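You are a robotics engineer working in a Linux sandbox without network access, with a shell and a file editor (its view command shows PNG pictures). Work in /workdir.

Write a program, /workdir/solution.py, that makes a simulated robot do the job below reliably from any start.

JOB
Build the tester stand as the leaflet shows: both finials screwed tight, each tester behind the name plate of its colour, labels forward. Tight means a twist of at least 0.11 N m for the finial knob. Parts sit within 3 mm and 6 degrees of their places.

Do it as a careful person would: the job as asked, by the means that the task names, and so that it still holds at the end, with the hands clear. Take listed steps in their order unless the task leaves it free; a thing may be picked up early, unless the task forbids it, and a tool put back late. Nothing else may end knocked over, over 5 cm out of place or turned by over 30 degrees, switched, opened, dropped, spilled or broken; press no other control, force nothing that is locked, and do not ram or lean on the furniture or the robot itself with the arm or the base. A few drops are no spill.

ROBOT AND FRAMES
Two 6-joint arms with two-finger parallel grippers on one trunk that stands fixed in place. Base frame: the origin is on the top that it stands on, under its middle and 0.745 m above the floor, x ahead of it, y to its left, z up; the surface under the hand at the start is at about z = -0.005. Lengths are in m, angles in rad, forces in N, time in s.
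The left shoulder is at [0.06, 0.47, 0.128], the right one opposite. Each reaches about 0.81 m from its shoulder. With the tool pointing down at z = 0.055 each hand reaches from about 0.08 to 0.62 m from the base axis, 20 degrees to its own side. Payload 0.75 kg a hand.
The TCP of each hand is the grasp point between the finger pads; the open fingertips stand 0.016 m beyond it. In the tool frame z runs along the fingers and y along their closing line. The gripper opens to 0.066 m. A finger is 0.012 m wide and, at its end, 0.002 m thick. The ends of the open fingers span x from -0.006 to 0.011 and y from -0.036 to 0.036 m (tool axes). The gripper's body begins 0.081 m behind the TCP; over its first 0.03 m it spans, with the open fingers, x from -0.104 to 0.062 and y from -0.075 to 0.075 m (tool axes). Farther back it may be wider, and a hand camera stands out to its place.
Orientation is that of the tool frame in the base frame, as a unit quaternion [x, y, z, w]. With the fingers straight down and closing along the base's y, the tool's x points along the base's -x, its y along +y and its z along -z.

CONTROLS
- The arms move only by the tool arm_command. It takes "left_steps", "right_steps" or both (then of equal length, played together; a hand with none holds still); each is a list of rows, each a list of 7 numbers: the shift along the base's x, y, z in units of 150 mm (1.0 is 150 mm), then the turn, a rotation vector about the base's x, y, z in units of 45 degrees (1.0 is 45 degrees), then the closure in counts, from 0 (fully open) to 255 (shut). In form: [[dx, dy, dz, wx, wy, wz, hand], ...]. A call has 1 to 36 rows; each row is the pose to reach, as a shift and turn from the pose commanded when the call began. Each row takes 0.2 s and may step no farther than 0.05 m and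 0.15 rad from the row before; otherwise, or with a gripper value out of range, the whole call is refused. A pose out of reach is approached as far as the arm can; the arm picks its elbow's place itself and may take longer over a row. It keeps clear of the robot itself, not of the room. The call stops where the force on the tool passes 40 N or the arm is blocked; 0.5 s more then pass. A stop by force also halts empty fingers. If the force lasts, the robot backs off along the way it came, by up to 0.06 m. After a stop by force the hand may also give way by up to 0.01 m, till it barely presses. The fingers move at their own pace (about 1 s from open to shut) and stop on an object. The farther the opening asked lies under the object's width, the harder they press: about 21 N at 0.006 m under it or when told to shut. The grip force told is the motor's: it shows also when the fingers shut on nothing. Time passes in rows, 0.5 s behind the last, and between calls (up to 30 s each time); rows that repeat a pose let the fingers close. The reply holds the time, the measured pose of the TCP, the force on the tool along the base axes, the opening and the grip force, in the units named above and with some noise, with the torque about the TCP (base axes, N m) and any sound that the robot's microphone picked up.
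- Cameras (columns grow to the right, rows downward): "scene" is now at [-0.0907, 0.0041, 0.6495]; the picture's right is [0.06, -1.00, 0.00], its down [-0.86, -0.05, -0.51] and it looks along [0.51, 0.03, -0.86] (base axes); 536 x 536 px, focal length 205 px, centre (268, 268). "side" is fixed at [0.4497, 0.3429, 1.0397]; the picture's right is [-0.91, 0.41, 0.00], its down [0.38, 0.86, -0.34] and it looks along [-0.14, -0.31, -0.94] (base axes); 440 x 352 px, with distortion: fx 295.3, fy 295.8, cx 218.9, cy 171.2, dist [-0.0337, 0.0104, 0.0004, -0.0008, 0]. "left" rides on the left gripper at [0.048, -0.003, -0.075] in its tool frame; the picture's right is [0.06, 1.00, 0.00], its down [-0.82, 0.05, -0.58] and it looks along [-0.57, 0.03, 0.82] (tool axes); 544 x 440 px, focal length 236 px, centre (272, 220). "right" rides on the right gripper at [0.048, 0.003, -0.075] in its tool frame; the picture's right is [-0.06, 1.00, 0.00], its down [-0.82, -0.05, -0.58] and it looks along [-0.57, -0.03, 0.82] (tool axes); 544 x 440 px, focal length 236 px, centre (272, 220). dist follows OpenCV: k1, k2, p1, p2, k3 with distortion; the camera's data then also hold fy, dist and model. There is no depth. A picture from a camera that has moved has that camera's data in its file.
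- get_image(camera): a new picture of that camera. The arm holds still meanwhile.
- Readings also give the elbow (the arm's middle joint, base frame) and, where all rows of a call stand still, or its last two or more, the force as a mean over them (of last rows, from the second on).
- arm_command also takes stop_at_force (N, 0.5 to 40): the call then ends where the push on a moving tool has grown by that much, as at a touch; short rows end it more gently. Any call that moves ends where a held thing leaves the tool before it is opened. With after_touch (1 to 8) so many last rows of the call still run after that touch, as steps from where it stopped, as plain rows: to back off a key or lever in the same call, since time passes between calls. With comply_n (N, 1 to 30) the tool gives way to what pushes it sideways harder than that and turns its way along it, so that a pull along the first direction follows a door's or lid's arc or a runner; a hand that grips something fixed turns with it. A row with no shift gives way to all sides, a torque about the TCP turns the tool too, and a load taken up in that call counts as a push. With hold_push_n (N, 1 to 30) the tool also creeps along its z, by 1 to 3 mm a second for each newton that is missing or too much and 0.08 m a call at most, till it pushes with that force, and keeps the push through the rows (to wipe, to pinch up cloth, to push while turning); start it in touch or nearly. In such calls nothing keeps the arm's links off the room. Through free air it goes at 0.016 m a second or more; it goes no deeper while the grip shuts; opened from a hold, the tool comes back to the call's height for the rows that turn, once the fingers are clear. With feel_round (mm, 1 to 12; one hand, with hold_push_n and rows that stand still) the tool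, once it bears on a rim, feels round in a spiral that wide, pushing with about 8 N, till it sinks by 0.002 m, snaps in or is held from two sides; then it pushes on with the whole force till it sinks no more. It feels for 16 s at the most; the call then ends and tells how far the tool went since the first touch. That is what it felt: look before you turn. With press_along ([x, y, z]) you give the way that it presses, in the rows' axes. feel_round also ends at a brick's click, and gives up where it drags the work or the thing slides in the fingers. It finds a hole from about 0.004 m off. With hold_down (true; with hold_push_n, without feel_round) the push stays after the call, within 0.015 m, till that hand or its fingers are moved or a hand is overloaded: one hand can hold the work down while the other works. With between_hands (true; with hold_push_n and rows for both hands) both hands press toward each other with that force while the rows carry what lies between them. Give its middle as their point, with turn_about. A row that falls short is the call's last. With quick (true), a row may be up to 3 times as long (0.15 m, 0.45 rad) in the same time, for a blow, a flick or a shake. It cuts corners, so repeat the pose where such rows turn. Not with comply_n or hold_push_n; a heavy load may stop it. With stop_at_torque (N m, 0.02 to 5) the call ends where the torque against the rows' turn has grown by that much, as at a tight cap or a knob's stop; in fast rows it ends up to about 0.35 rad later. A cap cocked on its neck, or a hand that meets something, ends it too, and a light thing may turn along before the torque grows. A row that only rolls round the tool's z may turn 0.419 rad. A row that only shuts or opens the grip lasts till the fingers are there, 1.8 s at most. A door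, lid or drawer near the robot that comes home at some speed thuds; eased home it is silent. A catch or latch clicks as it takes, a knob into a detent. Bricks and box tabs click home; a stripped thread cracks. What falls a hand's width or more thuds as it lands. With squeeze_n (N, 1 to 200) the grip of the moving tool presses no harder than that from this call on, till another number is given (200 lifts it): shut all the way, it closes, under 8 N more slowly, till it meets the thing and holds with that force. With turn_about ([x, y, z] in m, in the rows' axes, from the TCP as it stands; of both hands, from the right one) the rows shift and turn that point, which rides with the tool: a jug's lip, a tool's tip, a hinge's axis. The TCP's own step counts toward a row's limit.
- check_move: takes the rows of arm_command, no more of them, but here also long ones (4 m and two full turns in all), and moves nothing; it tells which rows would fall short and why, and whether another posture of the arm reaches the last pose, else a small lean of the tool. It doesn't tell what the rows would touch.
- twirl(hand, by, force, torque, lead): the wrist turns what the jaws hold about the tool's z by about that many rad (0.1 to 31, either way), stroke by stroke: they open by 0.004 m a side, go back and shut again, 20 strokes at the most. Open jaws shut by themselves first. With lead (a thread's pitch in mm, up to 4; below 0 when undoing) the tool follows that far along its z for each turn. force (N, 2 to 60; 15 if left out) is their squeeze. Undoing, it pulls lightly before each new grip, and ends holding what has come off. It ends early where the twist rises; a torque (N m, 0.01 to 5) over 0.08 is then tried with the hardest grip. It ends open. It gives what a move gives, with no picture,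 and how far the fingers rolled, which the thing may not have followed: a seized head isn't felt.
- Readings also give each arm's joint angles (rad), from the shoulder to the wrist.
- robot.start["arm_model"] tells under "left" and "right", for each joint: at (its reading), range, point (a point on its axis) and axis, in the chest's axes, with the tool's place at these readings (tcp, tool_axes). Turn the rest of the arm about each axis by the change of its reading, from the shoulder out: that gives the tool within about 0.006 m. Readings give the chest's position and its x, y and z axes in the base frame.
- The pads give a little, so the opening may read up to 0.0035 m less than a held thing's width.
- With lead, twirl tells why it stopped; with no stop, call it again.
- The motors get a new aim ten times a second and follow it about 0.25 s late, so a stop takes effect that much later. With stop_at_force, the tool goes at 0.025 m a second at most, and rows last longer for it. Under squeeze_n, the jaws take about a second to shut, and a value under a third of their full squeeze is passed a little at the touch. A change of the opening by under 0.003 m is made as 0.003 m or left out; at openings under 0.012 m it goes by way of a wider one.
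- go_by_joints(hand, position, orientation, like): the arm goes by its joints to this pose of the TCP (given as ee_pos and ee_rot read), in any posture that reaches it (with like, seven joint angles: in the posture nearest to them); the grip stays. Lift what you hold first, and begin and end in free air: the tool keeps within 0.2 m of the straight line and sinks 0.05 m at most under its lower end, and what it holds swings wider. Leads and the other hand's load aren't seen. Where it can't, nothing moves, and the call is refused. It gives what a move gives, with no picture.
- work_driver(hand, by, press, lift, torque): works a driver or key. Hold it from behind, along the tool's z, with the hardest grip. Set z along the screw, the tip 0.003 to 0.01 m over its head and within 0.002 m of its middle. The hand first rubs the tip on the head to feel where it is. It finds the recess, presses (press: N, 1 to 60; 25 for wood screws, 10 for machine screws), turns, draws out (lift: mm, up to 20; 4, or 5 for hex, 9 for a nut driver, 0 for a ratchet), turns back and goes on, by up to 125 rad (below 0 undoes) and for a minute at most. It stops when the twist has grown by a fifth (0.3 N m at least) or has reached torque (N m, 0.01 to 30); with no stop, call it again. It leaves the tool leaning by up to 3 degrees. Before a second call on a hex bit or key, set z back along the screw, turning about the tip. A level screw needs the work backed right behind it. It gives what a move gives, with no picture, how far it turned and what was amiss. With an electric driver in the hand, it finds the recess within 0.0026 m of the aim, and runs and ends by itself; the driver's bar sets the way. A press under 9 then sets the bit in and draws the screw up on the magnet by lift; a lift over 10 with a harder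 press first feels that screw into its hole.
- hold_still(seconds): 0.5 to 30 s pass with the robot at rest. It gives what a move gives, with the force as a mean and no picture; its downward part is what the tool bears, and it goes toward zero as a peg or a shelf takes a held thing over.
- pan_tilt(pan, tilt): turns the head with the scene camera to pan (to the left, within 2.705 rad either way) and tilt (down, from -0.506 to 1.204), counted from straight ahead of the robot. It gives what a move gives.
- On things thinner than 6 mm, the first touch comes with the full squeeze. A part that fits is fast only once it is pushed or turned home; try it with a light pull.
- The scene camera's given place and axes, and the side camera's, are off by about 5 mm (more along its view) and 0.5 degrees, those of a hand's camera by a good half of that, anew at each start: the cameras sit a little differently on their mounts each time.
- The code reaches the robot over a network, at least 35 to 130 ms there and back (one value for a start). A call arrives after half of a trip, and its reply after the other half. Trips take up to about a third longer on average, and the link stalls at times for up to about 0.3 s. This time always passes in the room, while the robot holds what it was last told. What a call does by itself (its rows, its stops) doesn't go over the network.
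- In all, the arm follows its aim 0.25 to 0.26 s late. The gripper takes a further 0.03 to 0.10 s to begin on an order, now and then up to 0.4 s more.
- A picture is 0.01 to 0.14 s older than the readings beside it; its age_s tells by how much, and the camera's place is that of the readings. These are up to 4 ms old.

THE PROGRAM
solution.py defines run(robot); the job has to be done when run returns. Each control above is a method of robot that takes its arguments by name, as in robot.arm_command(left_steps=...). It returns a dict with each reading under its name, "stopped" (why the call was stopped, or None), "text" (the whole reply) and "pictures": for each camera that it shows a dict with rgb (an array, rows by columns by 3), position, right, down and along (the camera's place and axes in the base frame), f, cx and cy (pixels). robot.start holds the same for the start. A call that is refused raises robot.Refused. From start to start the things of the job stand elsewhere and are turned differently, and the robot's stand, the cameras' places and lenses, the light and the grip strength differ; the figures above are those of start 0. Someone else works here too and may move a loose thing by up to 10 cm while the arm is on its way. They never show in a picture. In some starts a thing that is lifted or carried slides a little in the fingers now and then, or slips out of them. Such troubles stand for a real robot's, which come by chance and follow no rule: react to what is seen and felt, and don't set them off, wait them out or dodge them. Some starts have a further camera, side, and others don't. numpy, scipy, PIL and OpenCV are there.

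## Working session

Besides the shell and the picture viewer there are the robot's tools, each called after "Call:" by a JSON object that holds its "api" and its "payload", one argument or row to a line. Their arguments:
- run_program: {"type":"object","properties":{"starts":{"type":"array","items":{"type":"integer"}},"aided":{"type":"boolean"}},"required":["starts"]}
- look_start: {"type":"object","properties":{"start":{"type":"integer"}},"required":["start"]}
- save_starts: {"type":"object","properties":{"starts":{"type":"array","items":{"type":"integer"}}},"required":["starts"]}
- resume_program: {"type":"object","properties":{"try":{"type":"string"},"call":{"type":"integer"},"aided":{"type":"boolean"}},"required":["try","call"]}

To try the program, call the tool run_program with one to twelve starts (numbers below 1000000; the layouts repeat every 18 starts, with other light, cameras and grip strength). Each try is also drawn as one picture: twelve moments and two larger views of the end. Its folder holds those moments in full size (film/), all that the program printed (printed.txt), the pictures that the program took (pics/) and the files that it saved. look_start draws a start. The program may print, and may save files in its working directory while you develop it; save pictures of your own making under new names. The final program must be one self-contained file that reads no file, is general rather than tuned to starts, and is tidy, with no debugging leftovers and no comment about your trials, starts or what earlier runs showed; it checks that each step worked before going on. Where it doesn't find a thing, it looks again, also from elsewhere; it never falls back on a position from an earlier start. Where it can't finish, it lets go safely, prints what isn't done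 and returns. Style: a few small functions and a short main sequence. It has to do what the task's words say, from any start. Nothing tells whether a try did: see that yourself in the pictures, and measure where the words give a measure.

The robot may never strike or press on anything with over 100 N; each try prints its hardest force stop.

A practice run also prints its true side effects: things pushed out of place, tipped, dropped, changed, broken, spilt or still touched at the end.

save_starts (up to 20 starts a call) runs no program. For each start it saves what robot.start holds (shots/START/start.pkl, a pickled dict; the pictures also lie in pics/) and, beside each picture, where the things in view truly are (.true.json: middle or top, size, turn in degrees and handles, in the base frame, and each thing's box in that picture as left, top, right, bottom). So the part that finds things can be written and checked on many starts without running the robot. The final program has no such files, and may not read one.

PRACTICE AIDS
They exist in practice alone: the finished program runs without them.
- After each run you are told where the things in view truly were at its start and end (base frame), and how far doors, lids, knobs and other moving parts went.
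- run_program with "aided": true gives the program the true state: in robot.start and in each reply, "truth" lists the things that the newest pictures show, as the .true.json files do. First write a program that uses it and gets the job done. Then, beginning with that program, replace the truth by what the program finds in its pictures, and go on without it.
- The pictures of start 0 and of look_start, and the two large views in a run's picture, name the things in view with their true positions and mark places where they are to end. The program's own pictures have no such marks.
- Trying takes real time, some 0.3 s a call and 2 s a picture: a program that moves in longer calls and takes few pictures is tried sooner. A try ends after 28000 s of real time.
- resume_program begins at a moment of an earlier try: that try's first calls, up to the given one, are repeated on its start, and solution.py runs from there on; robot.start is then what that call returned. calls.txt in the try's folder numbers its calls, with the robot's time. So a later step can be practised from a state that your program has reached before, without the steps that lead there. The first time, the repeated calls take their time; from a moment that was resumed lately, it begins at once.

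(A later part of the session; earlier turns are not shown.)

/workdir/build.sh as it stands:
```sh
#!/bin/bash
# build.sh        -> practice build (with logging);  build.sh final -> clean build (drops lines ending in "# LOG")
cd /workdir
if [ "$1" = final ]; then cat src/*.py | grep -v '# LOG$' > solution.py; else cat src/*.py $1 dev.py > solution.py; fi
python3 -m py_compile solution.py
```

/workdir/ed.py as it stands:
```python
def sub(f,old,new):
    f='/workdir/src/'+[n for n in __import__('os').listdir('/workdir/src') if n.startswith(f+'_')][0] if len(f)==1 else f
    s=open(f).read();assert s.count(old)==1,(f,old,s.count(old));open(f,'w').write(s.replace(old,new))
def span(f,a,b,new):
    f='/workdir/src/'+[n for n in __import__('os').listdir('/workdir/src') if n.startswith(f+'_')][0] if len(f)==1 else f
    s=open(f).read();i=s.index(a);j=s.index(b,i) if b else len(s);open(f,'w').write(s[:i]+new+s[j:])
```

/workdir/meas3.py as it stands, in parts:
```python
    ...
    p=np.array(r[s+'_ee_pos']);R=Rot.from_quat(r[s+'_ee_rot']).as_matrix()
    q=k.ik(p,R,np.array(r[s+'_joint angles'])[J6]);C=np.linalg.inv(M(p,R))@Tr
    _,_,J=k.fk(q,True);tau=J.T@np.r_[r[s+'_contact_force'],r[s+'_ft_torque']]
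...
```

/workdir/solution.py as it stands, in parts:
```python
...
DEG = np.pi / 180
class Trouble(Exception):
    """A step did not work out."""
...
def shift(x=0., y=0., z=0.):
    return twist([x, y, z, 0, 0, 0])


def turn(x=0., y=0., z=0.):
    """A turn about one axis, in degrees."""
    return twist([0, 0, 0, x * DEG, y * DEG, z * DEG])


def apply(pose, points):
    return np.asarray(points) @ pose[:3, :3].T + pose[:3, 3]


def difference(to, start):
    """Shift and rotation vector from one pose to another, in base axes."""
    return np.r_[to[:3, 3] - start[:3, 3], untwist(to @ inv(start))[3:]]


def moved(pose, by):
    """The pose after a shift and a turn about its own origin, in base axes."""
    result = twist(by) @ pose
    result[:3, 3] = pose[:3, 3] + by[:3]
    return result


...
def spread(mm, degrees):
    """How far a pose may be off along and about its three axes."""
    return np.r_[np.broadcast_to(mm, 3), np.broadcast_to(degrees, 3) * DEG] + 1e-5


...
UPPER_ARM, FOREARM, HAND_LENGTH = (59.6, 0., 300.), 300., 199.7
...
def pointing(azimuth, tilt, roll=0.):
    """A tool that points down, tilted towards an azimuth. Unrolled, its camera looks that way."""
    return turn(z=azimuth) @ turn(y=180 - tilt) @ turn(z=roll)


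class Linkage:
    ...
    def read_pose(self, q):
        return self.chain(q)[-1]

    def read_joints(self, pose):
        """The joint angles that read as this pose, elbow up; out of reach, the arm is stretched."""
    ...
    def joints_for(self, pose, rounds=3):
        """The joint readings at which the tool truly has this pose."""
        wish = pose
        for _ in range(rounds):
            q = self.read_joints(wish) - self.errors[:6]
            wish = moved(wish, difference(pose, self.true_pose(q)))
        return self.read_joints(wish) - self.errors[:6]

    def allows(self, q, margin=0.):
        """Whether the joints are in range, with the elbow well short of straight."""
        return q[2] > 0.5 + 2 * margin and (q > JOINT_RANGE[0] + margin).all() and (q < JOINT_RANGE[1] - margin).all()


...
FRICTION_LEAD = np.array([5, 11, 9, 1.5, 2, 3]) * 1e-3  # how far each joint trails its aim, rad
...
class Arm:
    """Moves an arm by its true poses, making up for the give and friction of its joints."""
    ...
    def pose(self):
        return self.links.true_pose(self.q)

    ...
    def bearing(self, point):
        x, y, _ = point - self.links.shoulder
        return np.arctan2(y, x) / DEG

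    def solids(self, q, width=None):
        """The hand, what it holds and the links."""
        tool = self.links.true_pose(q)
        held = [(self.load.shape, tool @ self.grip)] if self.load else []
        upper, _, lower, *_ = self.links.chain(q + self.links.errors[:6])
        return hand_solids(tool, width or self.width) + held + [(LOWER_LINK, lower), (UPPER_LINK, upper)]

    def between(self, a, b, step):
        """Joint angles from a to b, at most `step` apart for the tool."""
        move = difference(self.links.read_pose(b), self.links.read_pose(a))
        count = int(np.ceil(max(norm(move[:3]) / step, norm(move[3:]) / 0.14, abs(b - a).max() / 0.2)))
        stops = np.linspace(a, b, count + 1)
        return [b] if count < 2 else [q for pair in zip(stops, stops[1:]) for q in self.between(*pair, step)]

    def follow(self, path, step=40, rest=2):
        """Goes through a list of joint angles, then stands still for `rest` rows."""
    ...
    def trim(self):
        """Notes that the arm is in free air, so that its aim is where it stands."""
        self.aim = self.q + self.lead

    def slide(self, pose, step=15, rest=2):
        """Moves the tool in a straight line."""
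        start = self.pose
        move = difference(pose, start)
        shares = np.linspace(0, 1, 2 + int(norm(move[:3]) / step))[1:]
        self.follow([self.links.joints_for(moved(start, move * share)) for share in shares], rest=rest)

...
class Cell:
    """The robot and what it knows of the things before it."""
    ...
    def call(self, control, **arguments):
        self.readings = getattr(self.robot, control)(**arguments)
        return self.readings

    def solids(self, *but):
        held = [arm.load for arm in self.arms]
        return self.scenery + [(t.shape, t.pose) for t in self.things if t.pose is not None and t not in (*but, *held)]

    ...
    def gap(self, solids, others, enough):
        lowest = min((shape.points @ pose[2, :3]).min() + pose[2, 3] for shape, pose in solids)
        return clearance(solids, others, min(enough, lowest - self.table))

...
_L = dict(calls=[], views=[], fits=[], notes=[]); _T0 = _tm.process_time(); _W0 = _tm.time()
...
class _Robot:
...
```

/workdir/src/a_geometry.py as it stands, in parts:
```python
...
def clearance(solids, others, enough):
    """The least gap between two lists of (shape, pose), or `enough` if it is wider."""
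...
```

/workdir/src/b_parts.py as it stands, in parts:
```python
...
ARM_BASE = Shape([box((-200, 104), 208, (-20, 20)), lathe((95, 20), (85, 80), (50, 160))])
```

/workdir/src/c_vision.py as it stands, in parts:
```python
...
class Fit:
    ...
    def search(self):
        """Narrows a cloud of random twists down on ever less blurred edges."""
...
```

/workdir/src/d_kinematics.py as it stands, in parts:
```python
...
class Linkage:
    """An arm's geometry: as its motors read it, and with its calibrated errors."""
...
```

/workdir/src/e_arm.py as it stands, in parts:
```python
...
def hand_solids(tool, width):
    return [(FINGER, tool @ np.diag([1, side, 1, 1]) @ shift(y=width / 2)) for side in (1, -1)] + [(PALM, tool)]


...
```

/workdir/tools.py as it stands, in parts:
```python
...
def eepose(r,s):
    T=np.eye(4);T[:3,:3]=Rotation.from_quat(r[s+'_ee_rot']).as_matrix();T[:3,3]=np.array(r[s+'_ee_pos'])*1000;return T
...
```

View /workdir/v/a.png

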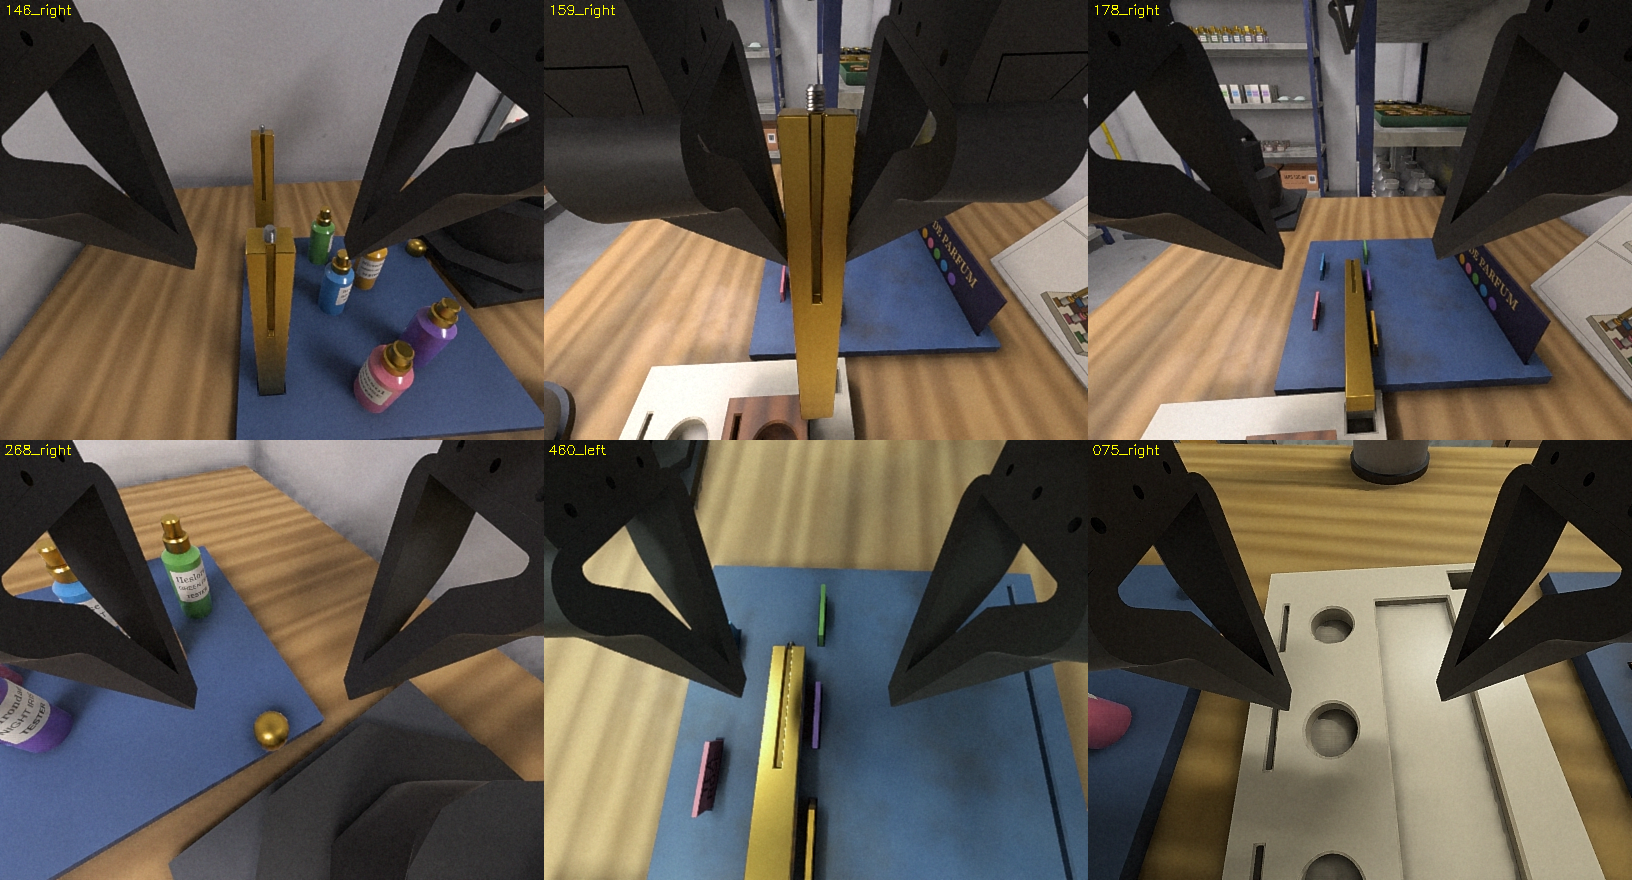

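```bash
cd /workdir
cat t7.py; cat > x_ctl.py <<'E'
import pickle
def _follow(self, path, step=40, rest=2):
    aims, last = [self.aim], self.q
    for q in path:
        moving = abs(q - last) > 2e-3
        self.lead, last = np.where(moving, LL * np.sign(q - last), self.lead), np.where(moving, q, last)
        aims += self.between(aims[-1], q + self.lead, step)
    _send(self, aims[1:] + aims[-1:] * rest)
def _send(self, aims):
    for chunk in np.array_split(aims, 1 + (len(aims) - 1) // 36):
        start = self.links.read_pose(self.aim)
        moves = [difference(self.links.read_pose(q), start) / np.repeat([150, 45 * DEG], 3) for q in chunk]
        reply = self.cell.call("arm_command", **{self.side + "_steps": [m.round(6).tolist() + [0] for m in moves]})
        self.aim = chunk[-1]
        if reply["stopped"] or "out of reach" in reply["text"]:
            self.aim, self.lead = self.q, np.zeros(6); raise Trouble('stop')
def nudge(self, v, step=3):
    start = self.links.read_pose(self.aim)
    aims = [self.links.read_joints(shift(*by) @ start) for by in np.linspace(np.zeros(3), v, 2 + int(norm(v) / step))[1:]]
    _send(self, aims + aims[-1:] * 2)
def approach(self, pose, point, lean_max):
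    pivot, wrist = pose @ shift(*point), [0, 0, -HAND_LENGTH]; n = 0
    for h in (9, 4, 1.5, 1, 0.5, 0, -0.5):
        self.trim()
        miss = difference(pivot, self.pose @ shift(*point))
        if h < 1.5 and norm(miss[:2]) < 0.6 and abs(miss[5]) < 0.4 * DEG: break
        x, y, _ = apply(self.pose, wrist) - apply(pose, wrist)
        lean = np.array([0, 0, 0, -y, x, 0]) / (apply(pose, wrist)[2] - pivot[2, 3])
        leaning = moved(pivot, lean) @ inv(shift(*point))
        wish = pose if norm(lean) > lean_max * DEG else leaning
        self.follow([self.links.joints_for(shift(z=min(h, -miss[2])) @ wish)], step=3); n += 1
    return n
def run(robot):
    global LL
    LL = FRICTION_LEAD; Arm.follow = _follow
    cell = Cell(_Robot(robot)); out = []; probe = []
    for arm in cell.arms: arm.follow([arm.q - [0, 0.11, 0, 0, 0, 0]], step=20)
    for arm in cell.arms: arm.follow([arm.home])
    arm = cell.arms[1]; rng = np.random.default_rng(1)
    for r, tilt, roll in product((125, 145, 165, 190, 220), (-50, -35, -20, 0, 20), (0, 45, 90, 135, 170)):
        ok = []
        for z in (20,):
            q = arm.links.read_joints(shift(60 + r, -470, z) @ pointing(0, tilt, roll))
            if not arm.links.allows(q): continue
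            top = arm.links.read_joints(shift(60 + r + 60, -470, z + 150) @ pointing(0, tilt, roll))
            rows = [(difference(arm.links.read_pose(p), arm.links.read_pose(arm.aim)) / np.repeat([150, 45 * DEG], 3)).tolist() + [0] for p in ((arm.aim + top) / 2, top, q)]
            rep = robot.check_move(right_steps=rows); probe.append((r, tilt, roll, q, {k: v for k, v in rep.items() if k != 'pictures'}))
    pickle.dump(probe, open('probe.pkl', 'wb'))
    for arm in cell.arms:
        for y, z in product((200, 110, 40, -20), (60, 170)):
            while True:
                goal = shift(165, arm.sign * y, z) @ pointing(rng.uniform(0, 360), rng.choice([0, 15, 25]))
                qs = [arm.links.joints_for(shift(z=h) @ goal) for h in (-10, 60)]
                if all(arm.links.allows(q, 0.08) and cell.gap(arm.solids(q), cell.scenery, 40) >= 30 for q in qs): break
            point = apply(inv(goal), goal[:3, 3] - [0, 0, 30 if z < 100 else 100])
            for variant, (L, lean) in enumerate([([3, 7, 4, 2, 2.5, 4], 0), ([3, 7, 4, 2, 2.5, 4], .8), ([5, 11, 7, 1, 1.5, 4], .8), ([0] * 6, .8)]):
                LL = np.array(L) * 1e-3
                try:
                    arm.follow([arm.links.joints_for(shift(*rng.normal(size=2) * 8, 60) @ goal)]); arm.trim()
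                    arm.slide(shift(z=28) @ goal); arm.trim(); arm.slide(shift(z=15) @ goal, step=6)
                    g = shift(*rng.normal(size=2) * 1.2) @ goal
                    err = lambda: difference(arm.pose @ shift(*point), g @ shift(*point)) / spread(1, 1)
                    e0 = err(); n = approach(arm, g, point, lean); e1 = err()
                    nudge(arm, [0, 0, -6]); e2 = err(); nudge(arm, [0, 0, -8]); e3 = err()
                    out.append((variant, y, z, n, e0, e1, e2, e3))
                except Trouble as t: print(t)
        arm.follow([arm.links.joints_for(shift(z=100) @ arm.pose), arm.home])
    pickle.dump(out, open('out.pkl', 'wb'))
E
./build.sh && cat x_ctl.py >> solution.py && python3 -c "import ast;ast.parse(open('solution.py').read())"; python3 - <<'E'
import json,glob
for k in range(18):
    T=json.load(open(glob.glob(f'/workdir/shots/{k}/pics/*scene.true.json')[0]))['things']
    print(k,[(t['name'][-6:],[round(1000*x) for x in t['centre'][:2]],t['yaw']) for t in T if t['name'] in('display plinth',) or 'mat' in t['name'] or 'tray' in t['name']])
E
```

```text
# offline dry run of the planner from a run's survey state
from tools import *
import time,tools
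def dry(c,verbose=True):
    for t in c.things:
        if t.pose is None: print('   MISSING',t.name);continue
        out=[];t0=time.time()
        for i in range(5):
            g=t.seat if t.base else plinth_spot(c)
            if is_at(t,g): break
            try: m=plan(c,t,g)
            except Trouble as e: out.append('FAIL');c.move(t,g.pose);t.holder=g.holder;t.sunk=g.depth;break
            c.move(t,m.spot.pose);t.holder=m.spot.holder;t.sunk=m.spot.depth
            out.append(f"{m.arm.side[0]} t{m.grip.tilt} w{m.grip.width} m{m.merit:.0f}"+(f" ->{m.spot.pose[:2,3].round()}" if m.spot.holder is not t.base or not m.spot.depth else ''))
        if verbose or len(out)!=1 or 'FAIL' in out or m.merit<5: print('  ',t.name,out,'%.0fs'%(time.time()-t0))
if __name__=='__main__':
    for k in sys.argv[2:]:
        r=Run(sys.argv[1],k);c=restored(r,*r.survey) if hasattr(r,'survey') else restored(r)
        print(k);dry(c,len(sys.argv)==3)
0 [('plinth', [223, 2], 82.0)]
1 [('plinth', [344, -106], -88.0)]
2 [('plinth', [342, -11], -99.0)]
3 [('plinth', [325, 65], -151.0)]
4 [('plinth', [327, 64], -84.0)]
5 [('plinth', [289, -4], -88.0)]
6 [('plinth', [317, -23], -168.0)]
7 [('plinth', [373, -39], -81.0)]
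8 [('plinth', [340, 8], -87.0)]
9 [('plinth', [279, -41], -79.0)]
10 [('plinth', [292, -27], -166.0)]
11 [('plinth', [310, 27], -90.0)]
12 [('plinth', [284, -19], 20.0)]
13 [('plinth', [277, -29], -90.0)]
14 [('plinth', [373, -3], 6.0)]
15 [('plinth', [298, 49], 166.0)]
16 [('plinth', [305, 36], -88.0)]
17 [('plinth', [330, 5], -87.0)]
```

Call:
{"api": "run_program", "payload": {
  "starts": [4,8]
}}

```text
start 4: the program ran to its end; ended at 1013 s after 765 calls; force stops 0; side effects: none; picture: runs/015_start4/film.png
truly, at the start (base frame, m): display plinth middle [0.327, 0.064, 0.008], turned -84.0 degrees; riser middle [0.357, 0.353, 0.024], turned -86.0 degrees; display post middle [0.49, -0.121, 0.095], turned -80.0 degrees; display post middle [0.515, -0.269, 0.095], turned -80.0 degrees; header card middle [0.429, 0.359, 0.032], turned -86.0 degrees; name plate middle [0.288, 0.275, 0.01], turned -86.0 degrees; tester middle [0.371, -0.258, 0.05], turned -45.0 degrees; name plate middle [0.221, 0.302, 0.01], turned -86.0 degrees; tester middle [0.416, -0.134, 0.05], turned -55.0 degrees; name plate middle [0.277, 0.419, 0.01], turned -86.0 degrees; tester middle [0.441, -0.282, 0.05], turned -70.0 degrees; name plate middle [0.214, 0.382, 0.01], turned -86.0 degrees; tester middle [0.443, -0.215, 0.05], turned 110.0 degrees; name plate middle [0.282, 0.347, 0.01], turned -86.0 degrees; tester middle [0.358, -0.179, 0.05], turned -95.0 degrees; blotter cup middle [0.522, -0.385, 0.007], turned 11.0 degrees
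truly, at the end (base frame, m): display plinth middle [0.327, 0.064, 0.008], turned -84.0 degrees; riser middle [0.357, 0.353, 0.024], turned -86.0 degrees; display post middle [0.49, -0.121, 0.095], turned -80.0 degrees; display post middle [0.515, -0.269, 0.095], turned -80.0 degrees; header card middle [0.429, 0.359, 0.032], turned -86.0 degrees; name plate middle [0.288, 0.275, 0.01], turned -86.0 degrees; tester middle [0.371, -0.258, 0.05], turned -45.0 degrees; name plate middle [0.221, 0.302, 0.01], turned -86.0 degrees; tester middle [0.416, -0.134, 0.05], turned -55.0 degrees; name plate middle [0.277, 0.419, 0.01], turned -86.0 degrees; tester middle [0.441, -0.282, 0.05], turned -70.0 degrees; name plate middle [0.214, 0.382, 0.01], turned -86.0 degrees; tester middle [0.443, -0.215, 0.05], turned 110.0 degrees; name plate middle [0.282, 0.347, 0.01], turned -86.0 degrees; tester middle [0.358, -0.179, 0.05], turned -95.0 degrees; blotter cup middle [0.522, -0.385, 0.007], turned 11.0 degrees

start 8: the program ran to its end; ended at 1006 s after 756 calls; force stops 0; side effects: none; picture: runs/015_start8/film.png
truly, at the start (base frame, m): display plinth middle [0.34, 0.008, 0.007], turned -87.0 degrees; riser middle [0.386, 0.298, 0.023], turned -93.0 degrees; display post middle [0.459, -0.186, 0.094], turned -87.0 degrees; display post middle [0.467, -0.336, 0.094], turned -87.0 degrees; header card middle [0.458, 0.294, 0.031], turned -93.0 degrees; name plate middle [0.308, 0.23, 0.009], turned -93.0 degrees; tester middle [0.325, -0.308, 0.049], turned -52.0 degrees; name plate middle [0.244, 0.266, 0.009], turned -93.0 degrees; tester middle [0.384, -0.19, 0.049], turned -62.0 degrees; name plate middle [0.316, 0.374, 0.009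], turned -93.0 degrees; tester middle [0.383, -0.353, 0.049], turned -37.0 degrees; name plate middle [0.249, 0.346, 0.009], turned -93.0 degrees; tester middle [0.388, -0.265, 0.049], turned -117.0 degrees; name plate middle [0.312, 0.302, 0.009], turned -93.0 degrees; tester middle [0.321, -0.228, 0.049], turned -102.0 degrees; blotter cup middle [0.571, -0.23, 0.006], turned -88.0 degrees
truly, at the end (base frame, m): display plinth middle [0.34, 0.008, 0.007], turned -87.0 degrees; riser middle [0.386, 0.298, 0.023], turned -93.0 degrees; display post middle [0.459, -0.186, 0.094], turned -87.0 degrees; display post middle [0.467, -0.336, 0.094], turned -87.0 degrees; header card middle [0.458, 0.294, 0.031], turned -93.0 degrees; name plate middle [0.308, 0.23, 0.009], turned -93.0 degrees; tester middle [0.325, -0.308, 0.049], turned -52.0 degrees; name plate middle [0.244, 0.266, 0.009], turned -93.0 degrees; tester middle [0.384, -0.19, 0.049], turned -62.0 degrees; name plate middle [0.316, 0.374, 0.009], turned -93.0 degrees; tester middle [0.383, -0.353, 0.049], turned -37.0 degrees; name plate middle [0.249, 0.346, 0.009], turned -93.0 degrees; tester middle [0.388, -0.265, 0.049], turned -117.0 degrees; name plate middle [0.312, 0.302, 0.009], turned -93.0 degrees; tester middle [0.321, -0.228, 0.049], turned -102.0 degrees; blotter cup middle [0.571, -0.23, 0.006], turned -88.0 degrees
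```

```bash
cd /workdir && ./build.sh && cat > t12.py <<'E'
from tools import *
O=sum([pickle.load(open(f'runs/015_start{k}/out.pkl','rb')) for k in(4,8)],[])
for v in range(4):
    o=[x for x in O if x[0]==v];print('variant',v,len(o),'calls %.1f'%np.mean([x[3] for x in o]))
    for i in (4,5,6,7):
        e=np.array([x[i] for x in o]);l=norm(e[:,:2],axis=1)
        print('   lat med %.2f p90 %.2f max %.2f | z %.1f sd %.1f min %.1f| tilt %.2f yaw %.2f max %.2f'%(np.median(l),np.percentile(l,90),l.max(),e[:,2].mean(),e[:,2].std(),e[:,2].min(),norm(e[:,3:5],axis=1).mean(),abs(e[:,5]).mean(),abs(e[:,5]).max()))
P=pickle.load(open('runs/015_start4/probe.pkl','rb'));print(P[0][4]['text'][:400]);print(P[-1][4])
L=Linkage((60,-470,128))
import re
for r in (125,145,165,190,220):
  for t in (-50,-35,-20,0,20):
    s=''
    for p in P:
        if p[:2]==(r,t):
            m=re.search(r'row 3: ([^;]*); short by ([0-9.]+) m',p[4]['text']);g=clearance(hand_solids(L.read_pose(p[3]),66),[(ARM_BASE,shift(60,-470))],100)
            s+=' | %3d gap %3.0f %5s'%(p[2],g,(m.group(2) if m else 'ok'))
    if 'gap' in s and s.count('ok')<s.count('gap'): print(r,t,s)
E
python3 t12.py
```

```text
variant 0 32 calls 5.4
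   lat med 1.77 p90 3.05 max 3.30 | z 15.7 sd 1.3 min 13.4| tilt 0.27 yaw 0.16 max 0.58
   lat med 0.53 p90 1.82 max 3.15 | z -0.5 sd 1.3 min -3.1| tilt 0.20 yaw 0.17 max 0.45
   lat med 1.36 p90 2.39 max 2.89 | z -5.0 sd 1.3 min -8.2| tilt 0.29 yaw 0.20 max 0.45
   lat med 1.30 p90 2.48 max 3.73 | z -12.5 sd 2.1 min -16.6| tilt 0.37 yaw 0.23 max 0.56
variant 1 32 calls 4.5
   lat med 1.49 p90 2.63 max 4.42 | z 15.7 sd 1.5 min 12.6| tilt 0.29 yaw 0.17 max 0.50
   lat med 0.47 p90 1.42 max 2.54 | z 0.6 sd 1.4 min -2.5| tilt 0.42 yaw 0.14 max 0.29
   lat med 0.80 p90 2.16 max 2.42 | z -4.4 sd 0.8 min -5.7| tilt 0.44 yaw 0.17 max 0.48
   lat med 1.02 p90 1.83 max 3.98 | z -12.2 sd 1.0 min -14.2| tilt 0.41 yaw 0.21 max 0.59
variant 2 32 calls 4.7
   lat med 1.75 p90 3.18 max 4.26 | z 15.3 sd 0.9 min 13.3| tilt 0.21 yaw 0.15 max 0.54
   lat med 0.36 p90 0.77 max 2.03 | z 0.1 sd 1.1 min -2.3| tilt 0.42 yaw 0.14 max 0.44
   lat med 0.88 p90 2.60 max 3.57 | z -4.2 sd 1.4 min -7.5| tilt 0.51 yaw 0.16 max 0.47
   lat med 0.99 p90 2.30 max 3.40 | z -11.8 sd 1.7 min -14.8| tilt 0.56 yaw 0.23 max 0.72
variant 3 32 calls 4.5
   lat med 2.50 p90 4.70 max 6.75 | z 17.2 sd 3.3 min 14.0| tilt 0.50 yaw 0.23 max 0.74
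   lat med 0.40 p90 1.17 max 2.66 | z 0.3 sd 1.5 min -4.7| tilt 0.37 yaw 0.13 max 0.35
   lat med 0.79 p90 2.06 max 3.49 | z -4.7 sd 1.5 min -7.8| tilt 0.44 yaw 0.16 max 0.54
   lat med 0.91 p90 2.43 max 4.51 | z -12.4 sd 1.5 min -15.3| tilt 0.48 yaw 0.16 max 0.43
right hand would fall short: row 3 (row 3: the arm would meet the robot's body; short by 0.013 m and 0.0 rad; another posture of the arm reaches the last pose)
{'stopped': None, 'text': 'every row is in reach', 'every row is in reach': ''}
125 -50  |   0 gap   4 0.013 |  45 gap   3 0.048 |  90 gap  -0 0.044 | 135 gap   3  0.04 | 170 gap   5    ok
125 -35  |   0 gap   6    ok |  45 gap   0 0.055 |  90 gap  -5 0.056 | 135 gap  -3 0.044 | 170 gap   7    ok
125 -20  |   0 gap   8    ok |  45 gap  -5 0.062 |  90 gap  -6 0.064 | 135 gap  -5 0.045 | 170 gap  -3    ok
125 0  |   0 gap -17 0.019 |  45 gap -19 0.066 |  90 gap -23 0.066 | 135 gap -14 0.054 | 170 gap -49 0.026
125 20  |   0 gap -43 0.037 |  45 gap -37 0.073 |  90 gap -55 0.074 | 135 gap -37 0.064 | 170 gap -64 0.079
145 -50  |   0 gap  22    ok |  45 gap  12    ok |  90 gap  12 0.005 | 135 gap  15    ok | 170 gap  23    ok
145 -35  |   0 gap  26    ok |  45 gap   6 0.004 |  90 gap   6 0.008 | 135 gap  12    ok | 170 gap  24    ok
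145 -20  |   0 gap  24    ok |  45 gap   6 0.016 |  90 gap   3 0.022 | 135 gap   9 0.009 | 170 gap  12    ok
145 0  |   0 gap   1    ok |  45 gap  -1 0.041 |  90 gap  -5 0.044 | 135 gap   5 0.034 | 170 gap -31    ok
145 20  |   0 gap -24 0.022 |  45 gap -22 0.059 |  90 gap -38  0.06 | 135 gap -23  0.05 | 170 gap -66 0.053
165 0  |   0 gap  17    ok |  45 gap  15 0.017 |  90 gap  10 0.017 | 135 gap  15 0.009 | 170 gap -12    ok
165 20  |   0 gap  -7 0.013 |  45 gap  -7 0.044 |  90 gap -19 0.041 | 135 gap  -9 0.037 | 170 gap -50 0.037
190 20  |   0 gap  16 0.005 |  45 gap  13 0.015 |  90 gap   3 0.016 | 135 gap   7 0.008 | 170 gap -27 0.018
```

```bash
cd /workdir && python3 - <<'E'
from ed import *
span('x_ctl.py','def approach','def run','''def approach(self, pose, point, plan):
    side = turn(z=self.bearing(pose[:3, 3]))[:3, 1] * -np.sign(self.lead[0] + 1e-9); tr = []
    for kind, d, t in plan:
        self.trim()
        wish = shift(*side * t + [0, 0, d]) @ pose
        if kind: self.slide(wish, step=3)
        else: nudge(self, apply(wish, point) - apply(self.pose, point))
        tr.append((apply(self.pose, point) - apply(wish, point)) @ turn(z=self.bearing(pose[:3, 3]))[:3, :3])
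    for d in (-4, -12):
        wish = shift(z=d) @ pose
        nudge(self, (apply(wish, point) - apply(self.pose, point)) * [0, 0, 1])
        tr.append((apply(self.pose, point) - apply(wish, point)) @ turn(z=self.bearing(pose[:3, 3]))[:3, :3])
    return tr, difference(self.pose, pose)[3:] / DEG
''')
span('x_ctl.py','    for r, tilt, roll in','    for arm in cell.arms:\n        for y, z','')
span('x_ctl.py','            for variant, (L','                except Trouble','''            LL = np.array([4, 9, 6, 2, 2.5, 4]) * 1e-3
            for variant, plan in enumerate([[(1, 24, 4), (1, 17, 2), (0, 11, .7), (0, 6, .2), (0, 2, 0)], [(1, 24, 6), (0, 17, 2), (0, 11, .7), (0, 6, .2), (0, 2, 0)],
                     [(1, 24, 0), (1, 17, 0), (0, 11, 0), (0, 6, 0), (0, 2, 0)], [(1, 24, 4), (1, 17, 2), (0, 9, .5), (0, 2, 0)]]):
                try:
                    arm.follow([arm.links.joints_for(shift(*rng.normal(size=2) * 8, 60) @ goal)]); arm.trim()
                    arm.slide(shift(z=30) @ goal); arm.trim()
                    g = shift(*rng.normal(size=2) * 1.2) @ moved(goal, np.r_[0, 0, 0, rng.normal(size=3) * DEG * .7])
                    out.append((variant, y, z, *approach(arm, g, point, plan), len(_L['calls'])))
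''')
sub('x_ctl.py',"pickle.dump(out, open('out.pkl', 'wb'))","pickle.dump((out, _L['calls']), open('out.pkl', 'wb'))")
E
./build.sh && cat x_ctl.py >> solution.py && python3 -c "import ast;ast.parse(open('solution.py').read())"
```

```text
(no output)
```

Call:
{"api": "run_program", "payload": {
  "starts": [4],
  "aided": true
}}

```text
start 4: the program ran to its end; ended at 956 s after 572 calls; force stops 0; side effects: none; picture: runs/016_start4/film.png
truly, at the start (base frame, m): display plinth middle [0.327, 0.064, 0.008], turned -84.0 degrees; riser middle [0.357, 0.353, 0.024], turned -86.0 degrees; display post middle [0.49, -0.121, 0.095], turned -80.0 degrees; display post middle [0.515, -0.269, 0.095], turned -80.0 degrees; header card middle [0.429, 0.359, 0.032], turned -86.0 degrees; name plate middle [0.288, 0.275, 0.01], turned -86.0 degrees; tester middle [0.371, -0.258, 0.05], turned -45.0 degrees; name plate middle [0.221, 0.302, 0.01], turned -86.0 degrees; tester middle [0.416, -0.134, 0.05], turned -55.0 degrees; name plate middle [0.277, 0.419, 0.01], turned -86.0 degrees; tester middle [0.441, -0.282, 0.05], turned -70.0 degrees; name plate middle [0.214, 0.382, 0.01], turned -86.0 degrees; tester middle [0.443, -0.215, 0.05], turned 110.0 degrees; name plate middle [0.282, 0.347, 0.01], turned -86.0 degrees; tester middle [0.358, -0.179, 0.05], turned -95.0 degrees; blotter cup middle [0.522, -0.385, 0.007], turned 11.0 degrees
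truly, at the end (base frame, m): display plinth middle [0.327, 0.064, 0.008], turned -84.0 degrees; riser middle [0.357, 0.353, 0.024], turned -86.0 degrees; display post middle [0.49, -0.121, 0.095], turned -80.0 degrees; display post middle [0.515, -0.269, 0.095], turned -80.0 degrees; header card middle [0.429, 0.359, 0.032], turned -86.0 degrees; name plate middle [0.288, 0.275, 0.01], turned -86.0 degrees; tester middle [0.371, -0.258, 0.05], turned -45.0 degrees; name plate middle [0.221, 0.302, 0.01], turned -86.0 degrees; tester middle [0.416, -0.134, 0.05], turned -55.0 degrees; name plate middle [0.277, 0.419, 0.01], turned -86.0 degrees; tester middle [0.441, -0.282, 0.05], turned -70.0 degrees; name plate middle [0.214, 0.382, 0.01], turned -86.0 degrees; tester middle [0.443, -0.215, 0.05], turned 110.0 degrees; name plate middle [0.282, 0.347, 0.01], turned -86.0 degrees; tester middle [0.358, -0.179, 0.05], turned -95.0 degrees; blotter cup middle [0.522, -0.385, 0.007], turned 11.0 degrees
```

```bash
cd /workdir && ./build.sh && cat > t12.py <<'E'
from tools import *
O,C=pickle.load(open(sorted(glob.glob('runs/*/out.pkl'))[-1],'rb'))
for v in range(4):
    o=[x for x in O if x[0]==v];T=np.array([x[3] for x in o]);print('variant',v,len(o),'rot rms',np.sqrt((np.array([x[4] for x in o])**2).mean(0)))
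    for i in range(T.shape[1]): print('   mean',T[:,i].mean(0),'sd',T[:,i].std(0),'max',abs(T[:,i]).max(0))
E
python3 t12.py
```

```text
variant 0 16 rot rms [0.23 0.18 0.57]
   mean [-0.36 -0.45  0.29] sd [0.66 1.62 0.91] max [1.63 3.65 2.21]
   mean [-0.01 -0.33  0.88] sd [0.82 0.81 1.18] max [1.72 2.37 4.2 ]
   mean [-0.12 -0.22  0.  ] sd [0.7  1.39 1.31] max [1.74 2.72 2.3 ]
   mean [0.1  0.13 0.38] sd [0.66 1.07 1.33] max [1.51 2.01 4.72]
   mean [-0.25  0.7  -0.49] sd [0.46 0.66 1.3 ] max [1.02 1.54 4.79]
   mean [-0.14  0.71  0.04] sd [0.64 0.79 0.81] max [1.45 1.85 1.41]
   mean [-0.19  0.61 -0.22] sd [1.24 0.89 0.97] max [3.73 1.74 2.9 ]
variant 1 16 rot rms [0.68 0.23 0.42]
   mean [-0.13 -0.54  0.66] sd [1.07 1.04 2.56] max [2.25 3.06 5.4 ]
   mean [1.1  0.32 1.38] sd [1.4  3.18 1.69] max [4.86 4.79 4.3 ]
   mean [-0.27  0.65 -0.95] sd [0.77 1.54 2.33] max [1.93 3.52 7.  ]
   mean [-0.21  0.35  0.29] sd [0.62 0.87 0.8 ] max [1.3  2.66 1.62]
   mean [0.01 0.06 0.4 ] sd [0.6  0.5  1.25] max [1.33 1.14 3.2 ]
   mean [ 0.19 -0.21  0.41] sd [1.16 0.64 1.77] max [4.13 1.53 3.62]
   mean [ 0.21 -0.34  0.44] sd [1.02 0.93 0.71] max [3.75 2.63 2.14]
variant 2 16 rot rms [0.42 0.23 0.42]
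   mean [-0.28  0.45 -0.66] sd [0.9  1.07 1.23] max [1.87 2.07 3.  ]
   mean [-0.04  0.15  0.93] sd [0.94 0.9  1.67] max [1.61 1.97 6.  ]
   mean [0.45 0.07 0.58] sd [0.9  0.69 1.43] max [3.03 1.36 4.1 ]
   mean [ 0.02 -0.06 -0.6 ] sd [0.7  0.56 1.27] max [1.63 0.99 4.89]
   mean [-0.27 -0.04  0.02] sd [0.9  0.58 0.93] max [2.9  1.24 1.7 ]
   mean [-0.11 -0.12  0.66] sd [0.84 0.7  1.48] max [1.91 1.43 4.7 ]
   mean [-0.13 -0.09  0.15] sd [1.08 0.74 1.17] max [2.34 1.51 3.3 ]
variant 3 16 rot rms [0.52 0.3  0.38]
   mean [-0.36 -0.15 -0.71] sd [1.18 1.54 1.39] max [2.62 3.32 4.2 ]
   mean [0.04 0.09 0.38] sd [1.27 1.3  1.84] max [2.79 3.38 4.21]
   mean [-0.12 -0.   -0.06] sd [0.71 1.49 1.66] max [1.46 2.96 4.  ]
   mean [-0.08 -0.22  0.2 ] sd [0.93 1.42 1.42] max [2.46 3.2  3.37]
   mean [ 0.27 -0.35  0.33] sd [1.03 1.3  1.66] max [2.88 3.48 5.61]
   mean [ 0.18 -0.44 -0.01] sd [1.16 1.29 0.89] max [3.54 3.16 2.99]
```

```bash
cd /workdir && cat > t13.py <<'E'
from tools import *
O,C=pickle.load(open(sorted(glob.glob('runs/*/out.pkl'))[-1],'rb'))
f=lambda v:' '.join('%4.0f'%(x*1e3) for x in v)
for o in [x for x in O if x[0]==2][1:16:2]:
    n=o[5];print('y',o[1],'z',o[2])
    for k in range(n-7,n):
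        c=C[k];s=list(c['args'])[0][:-6];L=Linkage((60,470 if s=='left' else -470,128))
        P0,P1=eepose(C[k-1]['r'],s),eepose(c['r'],s);q0,q1=L.read_joints(P0),L.read_joints(P1)
        J=lambda c:np.delete(c['r'][s+'_joint angles'],2)
        mv=np.array(c['args'][s+'_steps'][-1][:6])*np.repeat([150,np.pi/4],3)
        print('  ',len(c['args'][s+'_steps']),'daim',f(L.read_joints(moved(P0,mv))-q0),'| dq',f(q1-q0),'| dJ',f(J(c)-J(C[k-1])),'|',mv[:3].round(1),(P1-P0)[:3,3].round(1),round(c['r']['time']-C[k-1]['r']['time'],1))
E
python3 t13.py
```

```text
y 200 z 170
   5 daim  -12   24   23   -0  -14   -1 | dq    0   11   19    2  -13   -2 | dJ   -2   12   18    2  -12    2 | [ -3.2  -0.1 -13. ] [ 0.4  1.3 -8.5] 1.5
   5 daim   -4   -1   22   -3  -23   -7 | dq    1    0   27   -3  -27    3 | dJ   -2    0   28    0  -28    0 | [-1.6  0.7 -6.5] [-0.3  1.4 -8.3] 1.6
   4 daim   -3    7    7   -1  -12   -8 | dq   -4    4    5   -1   -9  -10 | dJ    5    3    5    2   -9   10 | [-0.9 -1.3 -4.2] [-1.3 -1.2 -3.1] 1.4
   5 daim    1    4   16    0  -19   -6 | dq   -1    5   14   -0  -17   -7 | dJ    0    6   14    0  -17    5 | [ 0.3  0.2 -6.1] [-0.3 -0.1 -5.6] 1.6
   4 daim    2    3   12    0  -15   -4 | dq    0    2   16    1  -20   -5 | dJ    0    3   15    0  -20    4 | [ 0.6  0.3 -4.5] [ 0.2  0.3 -5.6] 1.4
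   4 daim    0    4   12    0  -15   -6 | dq    2    4    9   -1  -14   -0 | dJ    0    4   11    0  -14    2 | [ 0.  -0.  -4.9] [ 0.2 -0.2 -4.1] 1.3
   5 daim    0    9   21    0  -28  -10 | dq   -0    4   23    0  -25  -10 | dJ    0    3   21    0  -24    8 | [ 0.   0.  -8.8] [-0.3  1.1 -7.9] 1.6
y 110 z 170
   5 daim    5    1   19   -1  -24   -0 | dq    5    1   10    2  -19    2 | dJ   -7    0    9    0  -19   -5 | [ 2.  -0.1 -6.1] [ 2.4 -1.1 -3.5] 1.5
   6 daim    1   20   29   -7  -27  -14 | dq    1    4   31   -5  -30  -15 | dJ    0    4   33    2  -32   15 | [ -1.   -0.2 -16.5] [ -0.4   0.6 -10.6] 1.8
   4 daim    0    0   17   -0  -17   -2 | dq    3   -1   18    0  -17    1 | dJ   -3    0   16    0  -15    0 | [-0.   0.5 -5. ] [ 1.1  1.2 -4.8] 1.4
   4 daim   -3    4   12   -1  -15   -5 | dq   -1    3   16   -1  -18   -6 | dJ    0    2   17    1  -18    6 | [-1.1 -0.7 -5.2] [-0.3 -0.1 -6. ] 1.3
   4 daim   -2    3    7   -1   -9   -4 | dq    1    2    2   -0   -4   -4 | dJ    0    1    4    0   -7    3 | [-0.9 -0.6 -3.2] [ 0.3 -0.3 -1.5] 1.4
   5 daim    0    4   20   -0  -24   -4 | dq    0    4   23   -2  -27   -4 | dJ    0    6   21    0  -24    7 | [-0.   0.  -7.7] [-0.2 -0.1 -8.6] 1.6
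   5 daim    0    4   18   -0  -22   -3 | dq    0    6   12   -0  -17   -2 | dJ    1    5   12    2  -19    4 | [ 0.  -0.  -7.1] [ 0.2 -0.6 -5.8] 1.5
y 40 z 170
   5 daim   11    7   13   -7  -17   -1 | dq    0    6   21   -1  -26   -6 | dJ    0    5   21    0  -26    7 | [ 3.5 -0.3 -7.3] [-0.2 -1.  -8.9] 1.6
   4 daim    3    4   12   -1  -13   -0 | dq    5    2    9    1   -9   -0 | dJ   -3    2    9    1   -9    0 | [ 1.  -0.  -5.2] [ 2.   0.4 -3.5] 1.3
   5 daim   -3    4   21    1  -23   -9 | dq    1    1   20   -2  -22   -4 | dJ    0    2   21    0  -22    7 | [-1.1 -0.5 -7.7] [-0.1  0.  -6.6] 1.6
   5 daim   -2    3   16    1  -18   -7 | dq   -1    7   15    2  -18  -10 | dJ    0    5   16   -1  -21    7 | [-0.8 -0.3 -6.1] [-0.2 -0.8 -7.4] 1.6
   3 daim   -1   -0    9    1   -9   -4 | dq    0    0   13   -1  -10   -5 | dJ    0    0   12    0   -9    5 | [-0.6  0.4 -2.7] [-0.3  1.  -4. ] 1.1
   4 daim    0    2   12    1  -14   -4 | dq   -0   -1   18    1  -16   -5 | dJ   -2    0   17    0  -16    5 | [ 0.  -0.  -4.7] [-0.3  1.1 -4.8] 1.4
   5 daim    0    5   20    2  -24   -6 | dq    1    6   15    1  -22   -7 | dJ    0    5   16   -2  -22    7 | [ 0.   0.  -7.9] [ 0.4 -0.9 -6.9] 1.6
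y -20 z 170
   4 daim    4  -22   46    2  -42    5 | dq    6  -20   41    4  -38    6 | dJ   -7  -21   42   -3  -37   -6 | [ 1.7  1.2 -2.7] [ 3.5  1.3 -2.1] 1.4
   5 daim  -11   -4   33   -1  -28    5 | dq   -1   -8   37   -0  -33    5 | dJ    0   -8   38    0  -37   -5 | [-5.7 -1.  -7.6] [-0.6  0.1 -7.3] 1.6
   5 daim   -3   -4   27    0  -23    3 | dq   -3   -2   23    0  -21    2 | dJ    4   -2   24    0  -21   -2 | [-1.4  0.  -6.3] [-1.5 -0.4 -6. ] 1.5
   4 daim    0   -2   22    0  -19    5 | dq    0   -3   20   -1  -20    3 | dJ    0   -2   16    0  -17   -5 | [ 0.1  0.4 -5.3] [ 0.1 -0.3 -4.4] 1.4
   4 daim    1   -5   25    0  -19    5 | dq   -0   -8   31    0  -20    7 | dJ    0   -9   32    0  -21   -5 | [-0.1  1.1 -4.9] [-0.8  2.1 -5.4] 1.4
   4 daim    0    0   18   -0  -18    5 | dq    0   -3   20   -0  -18    3 | dJ    0   -1   17    0  -16   -4 | [-0.   0.  -5.5] [-0.1  0.3 -4.4] 1.4
   6 daim    0    1   29   -0  -29    8 | dq   -1   -0   30    3  -31   11 | dJ    0    0   31    0  -31  -10 | [ 0.   0.  -9.1] [ 0.3  0.  -8.9] 1.7
y 200 z 170
   4 daim   11    1   14  -22  -23   10 | dq   14   -0   19  -16  -24   14 | dJ   12    0   19  -16  -23   12 | [ 1.2 -0.  -5.6] [-0.8 -0.2 -6.4] 1.4
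   5 daim  -10    5   16    0  -23  -18 | dq    2    4   12   -3  -17  -14 | dJ    3    4   12   -3  -17  -12 | [ 3.5 -0.3 -6. ] [ 0.4  0.4 -4.7] 1.6
   5 daim   -2    7   18    1  -24   -8 | dq   -5    5   19    7  -27  -10 | dJ   -5    5   19    7  -28   -9 | [ 0.8  0.3 -7.3] [ 0.9  0.9 -6.7] 1.5
   4 daim   -3    0   19    1  -18   -7 | dq   -4    0   17    2  -18   -8 | dJ   -4    0   18    2  -18   -9 | [ 0.1 -1.2 -5.6] [ 0.5 -1.  -5.1] 1.4
   4 daim    1    1   14    1  -15   -3 | dq    1    4   13    1  -17    1 | dJ    0    3   12    0  -15    0 | [-0.5 -0.4 -4.5] [-0.1  0.2 -4.8] 1.3
   4 daim    0    5   15    1  -19   -5 | dq   -0    3   17    2  -20   -6 | dJ    0    4   17    1  -21   -5 | [-0.   0.  -5.7] [-0.2 -0.4 -6. ] 1.4
   5 daim    0    7   20    2  -26   -7 | dq    1    5   23   -1  -26   -6 | dJ    0    5   23    4  -28   -9 | [ 0.   0.  -7.7] [-0.3 -0.9 -8.1] 1.6
y 110 z 170
   5 daim   10    2   18  -13  -24   18 | dq   -1    2   21  -12  -27    5 | dJ   -2    2   21  -12  -26    5 | [-1.   1.2 -6.2] [ 2.8  0.  -6.8] 1.5
   5 daim    3    3   18    7  -20    5 | dq    4    2   19    1  -18    7 | dJ    4    2   19    2  -20    9 | [-2.4  0.8 -6.4] [-1.7 -0.1 -6.2] 1.6
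   5 daim    1    5   14   -0  -19    1 | dq   -1    7   11   -0  -18   -1 | dJ    0    7   11    0  -17    0 | [-0.2  0.9 -6.2] [ 0.7  1.1 -5.9] 1.6
   4 daim    2    1   16   -0  -18    2 | dq    3    2   15   -0  -18    3 | dJ    3    1   15    0  -18    1 | [-0.9 -0.2 -5.3] [-1.1  0.2 -5.4] 1.4
   4 daim   -1    1   12   -0  -13   -1 | dq   -1    2   14    1  -14   -0 | dJ   -2    2   14    0  -13    0 | [ 0.2 -0.4 -3.9] [-0.1 -0.6 -4.7] 1.3
   4 daim    0    3   14   -0  -17    0 | dq    1    3   13   -1  -18    2 | dJ    2    4   12    0  -18    2 | [ 0.   0.  -5.2] [-0.3  0.5 -5. ] 1.4
   5 daim    0    5   21   -0  -26    0 | dq    0    6   19   -0  -25    1 | dJ    0    7   21    0  -26    0 | [ 0.   0.  -8.2] [ 0.   0.3 -8. ] 1.6
y 40 z 170
   4 daim  -19   -4   23   15  -23  -15 | dq   -9  -10   37   10  -32  -15 | dJ   -7  -10   38    7  -31  -16 | [ 5.5 -0.9 -5. ] [ 1.6 -1.1 -6.2] 1.4
   5 daim   -2   23   12    0  -15   -3 | dq   -2    2    9   -0  -15   -6 | dJ   -4    1   10    2  -18   -7 | [  1.5   1.8 -13.8] [ 1.3  1.2 -3.9] 1.5
   5 daim   -0   -5   35   -1  -30   -4 | dq    0   -1   33   -1  -29   -3 | dJ    0    0   32    0  -28   -1 | [-0.2 -1.  -8. ] [-0.3 -0.4 -9.4] 1.6
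   4 daim   -1   -1   14   -0  -13   -2 | dq   -1    1   16    1  -13   -0 | dJ    0   -1   19    0  -14   -2 | [ 0.2 -0.3 -3.6] [-0.2 -0.6 -5. ] 1.4
   3 daim   -1    3    3   -0   -6   -2 | dq   -1   -1    4    1   -8   -3 | dJ    0    0    2    0   -7   -4 | [ 0.6  0.6 -2.6] [ 0.4  0.6 -1.2] 1.1
   5 daim    0    1   24   -1  -24   -3 | dq    1   -1   26   -2  -24   -5 | dJ    0    0   26   -2  -22   -1 | [ 0.   0.  -7.4] [-0.2 -0.7 -7.4] 1.6
   5 daim    0    2   24   -1  -26   -3 | dq   -2    0   34    1  -30   -4 | dJ   -2    0   33    0  -30   -6 | [ 0.  0. -8.] [  0.3  -1.5 -10. ] 1.6
y -20 z 170
   3 daim    0   21   -1    8   -5  -14 | dq   -0   -2   17    7  -20   -7 | dJ    0    0   15    5  -20   -7 | [ -1.1   2.9 -10.4] [-0.9  1.4 -4.4] 1.2
   4 daim    0    0   13   -6  -12    0 | dq   -0   -1   13   -3   -6   -2 | dJ    0    0   13   -1   -5   -2 | [ 1.1 -0.1 -4. ] [ 0.5 -1.1 -3.4] 1.4
   5 daim    1    5   14    0  -19    1 | dq    3    1    7   -2  -15    0 | dJ    2    0    8    0  -14    0 | [-0.1  1.7 -6.6] [-0.9  2.1 -2.5] 1.6
   6 daim   -1   -8   44   -0  -36   -1 | dq    1   -0   47   -1  -37    1 | dJ    0   -2   47    0  -40    0 | [ 0.5 -1.1 -9.1] [ -0.3  -0.9 -14. ] 1.9
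   3 daim   -1    5  -11   -0    6   -1 | dq   -1    1   -1    2    8    1 | dJ    0    0    0    0    7    0 | [0.9 0.8 0.9] [-0.2 -1.2  0. ] 1.1
   4 daim    0   -1   19   -0  -18   -0 | dq   -0   -0    1    1  -14   -2 | dJ    0    0    2    0  -12    0 | [ 0.  -0.  -5.1] [ 0.5  2.5 -0.4] 1.4
   7 daim    0   -2   45   -0  -44   -0 | dq   -0   -1   43   -0  -43   -1 | dJ    0    0   42    0  -44    0 | [ -0.   -0.  -12.7] [  0.3   0.2 -12.7] 2.0
```

```bash
cd /workdir && cat x_noise.py
```

```text
_run = None
def _run(robot):
    cell = Cell(robot)
    a = cell.arms[0]
    a.follow([a.links.read_joints(shift(250,200,250)@pointing(-50,10))])
    def go(tag, rows, **k):
        cell.call("arm_command", left_steps=[(np.array(r, float)/np.repeat([150,45*DEG],3)).tolist()+[0] for r in rows], **k)
        _L['notes'].append((tag, a.reading, a.q, rows[-1]))
    Z=np.zeros(6);N=16
    for i in range(N): go('z-1', [[0,0,-1,0,0,0]]*3)
    for i in range(N): go('z-1 tinyrot', [[0,0,-1,1e-4,1e-4,1e-4]]*3)
    for i in range(N): go('z-1 ramp', [[0,0,-j/4,0,0,0] for j in (1,2,3,4)])
    for i in range(N): go('z-1 long', [[0,0,-1,0,0,0]]*8)
    for i in range(N): go('z-.3', [[0,0,-.3,0,0,0]]*3)
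    for i in range(N): go('z+4', [[0,0,4,0,0,0]]*3)
    for j,d in((4,4e-3),(3,4e-3),(5,4e-3),(4,-1e-3),(0,3e-3)):
        for i in range(N):
            q=a.q; go('q%d %g'%(j+1,d), [difference(a.links.read_pose(q+np.eye(6)[j]*d),a.links.read_pose(q))]*3)
    for j in range(6):
        for i in range(N):
            q=a.q; m=difference(a.links.read_pose(q+np.eye(6)[j]*.03),a.links.read_pose(q)) if i%2==0 else -m
            go('alt q%d'%(j+1), [m*s for s in(.33,.66,1,1,1)])
```

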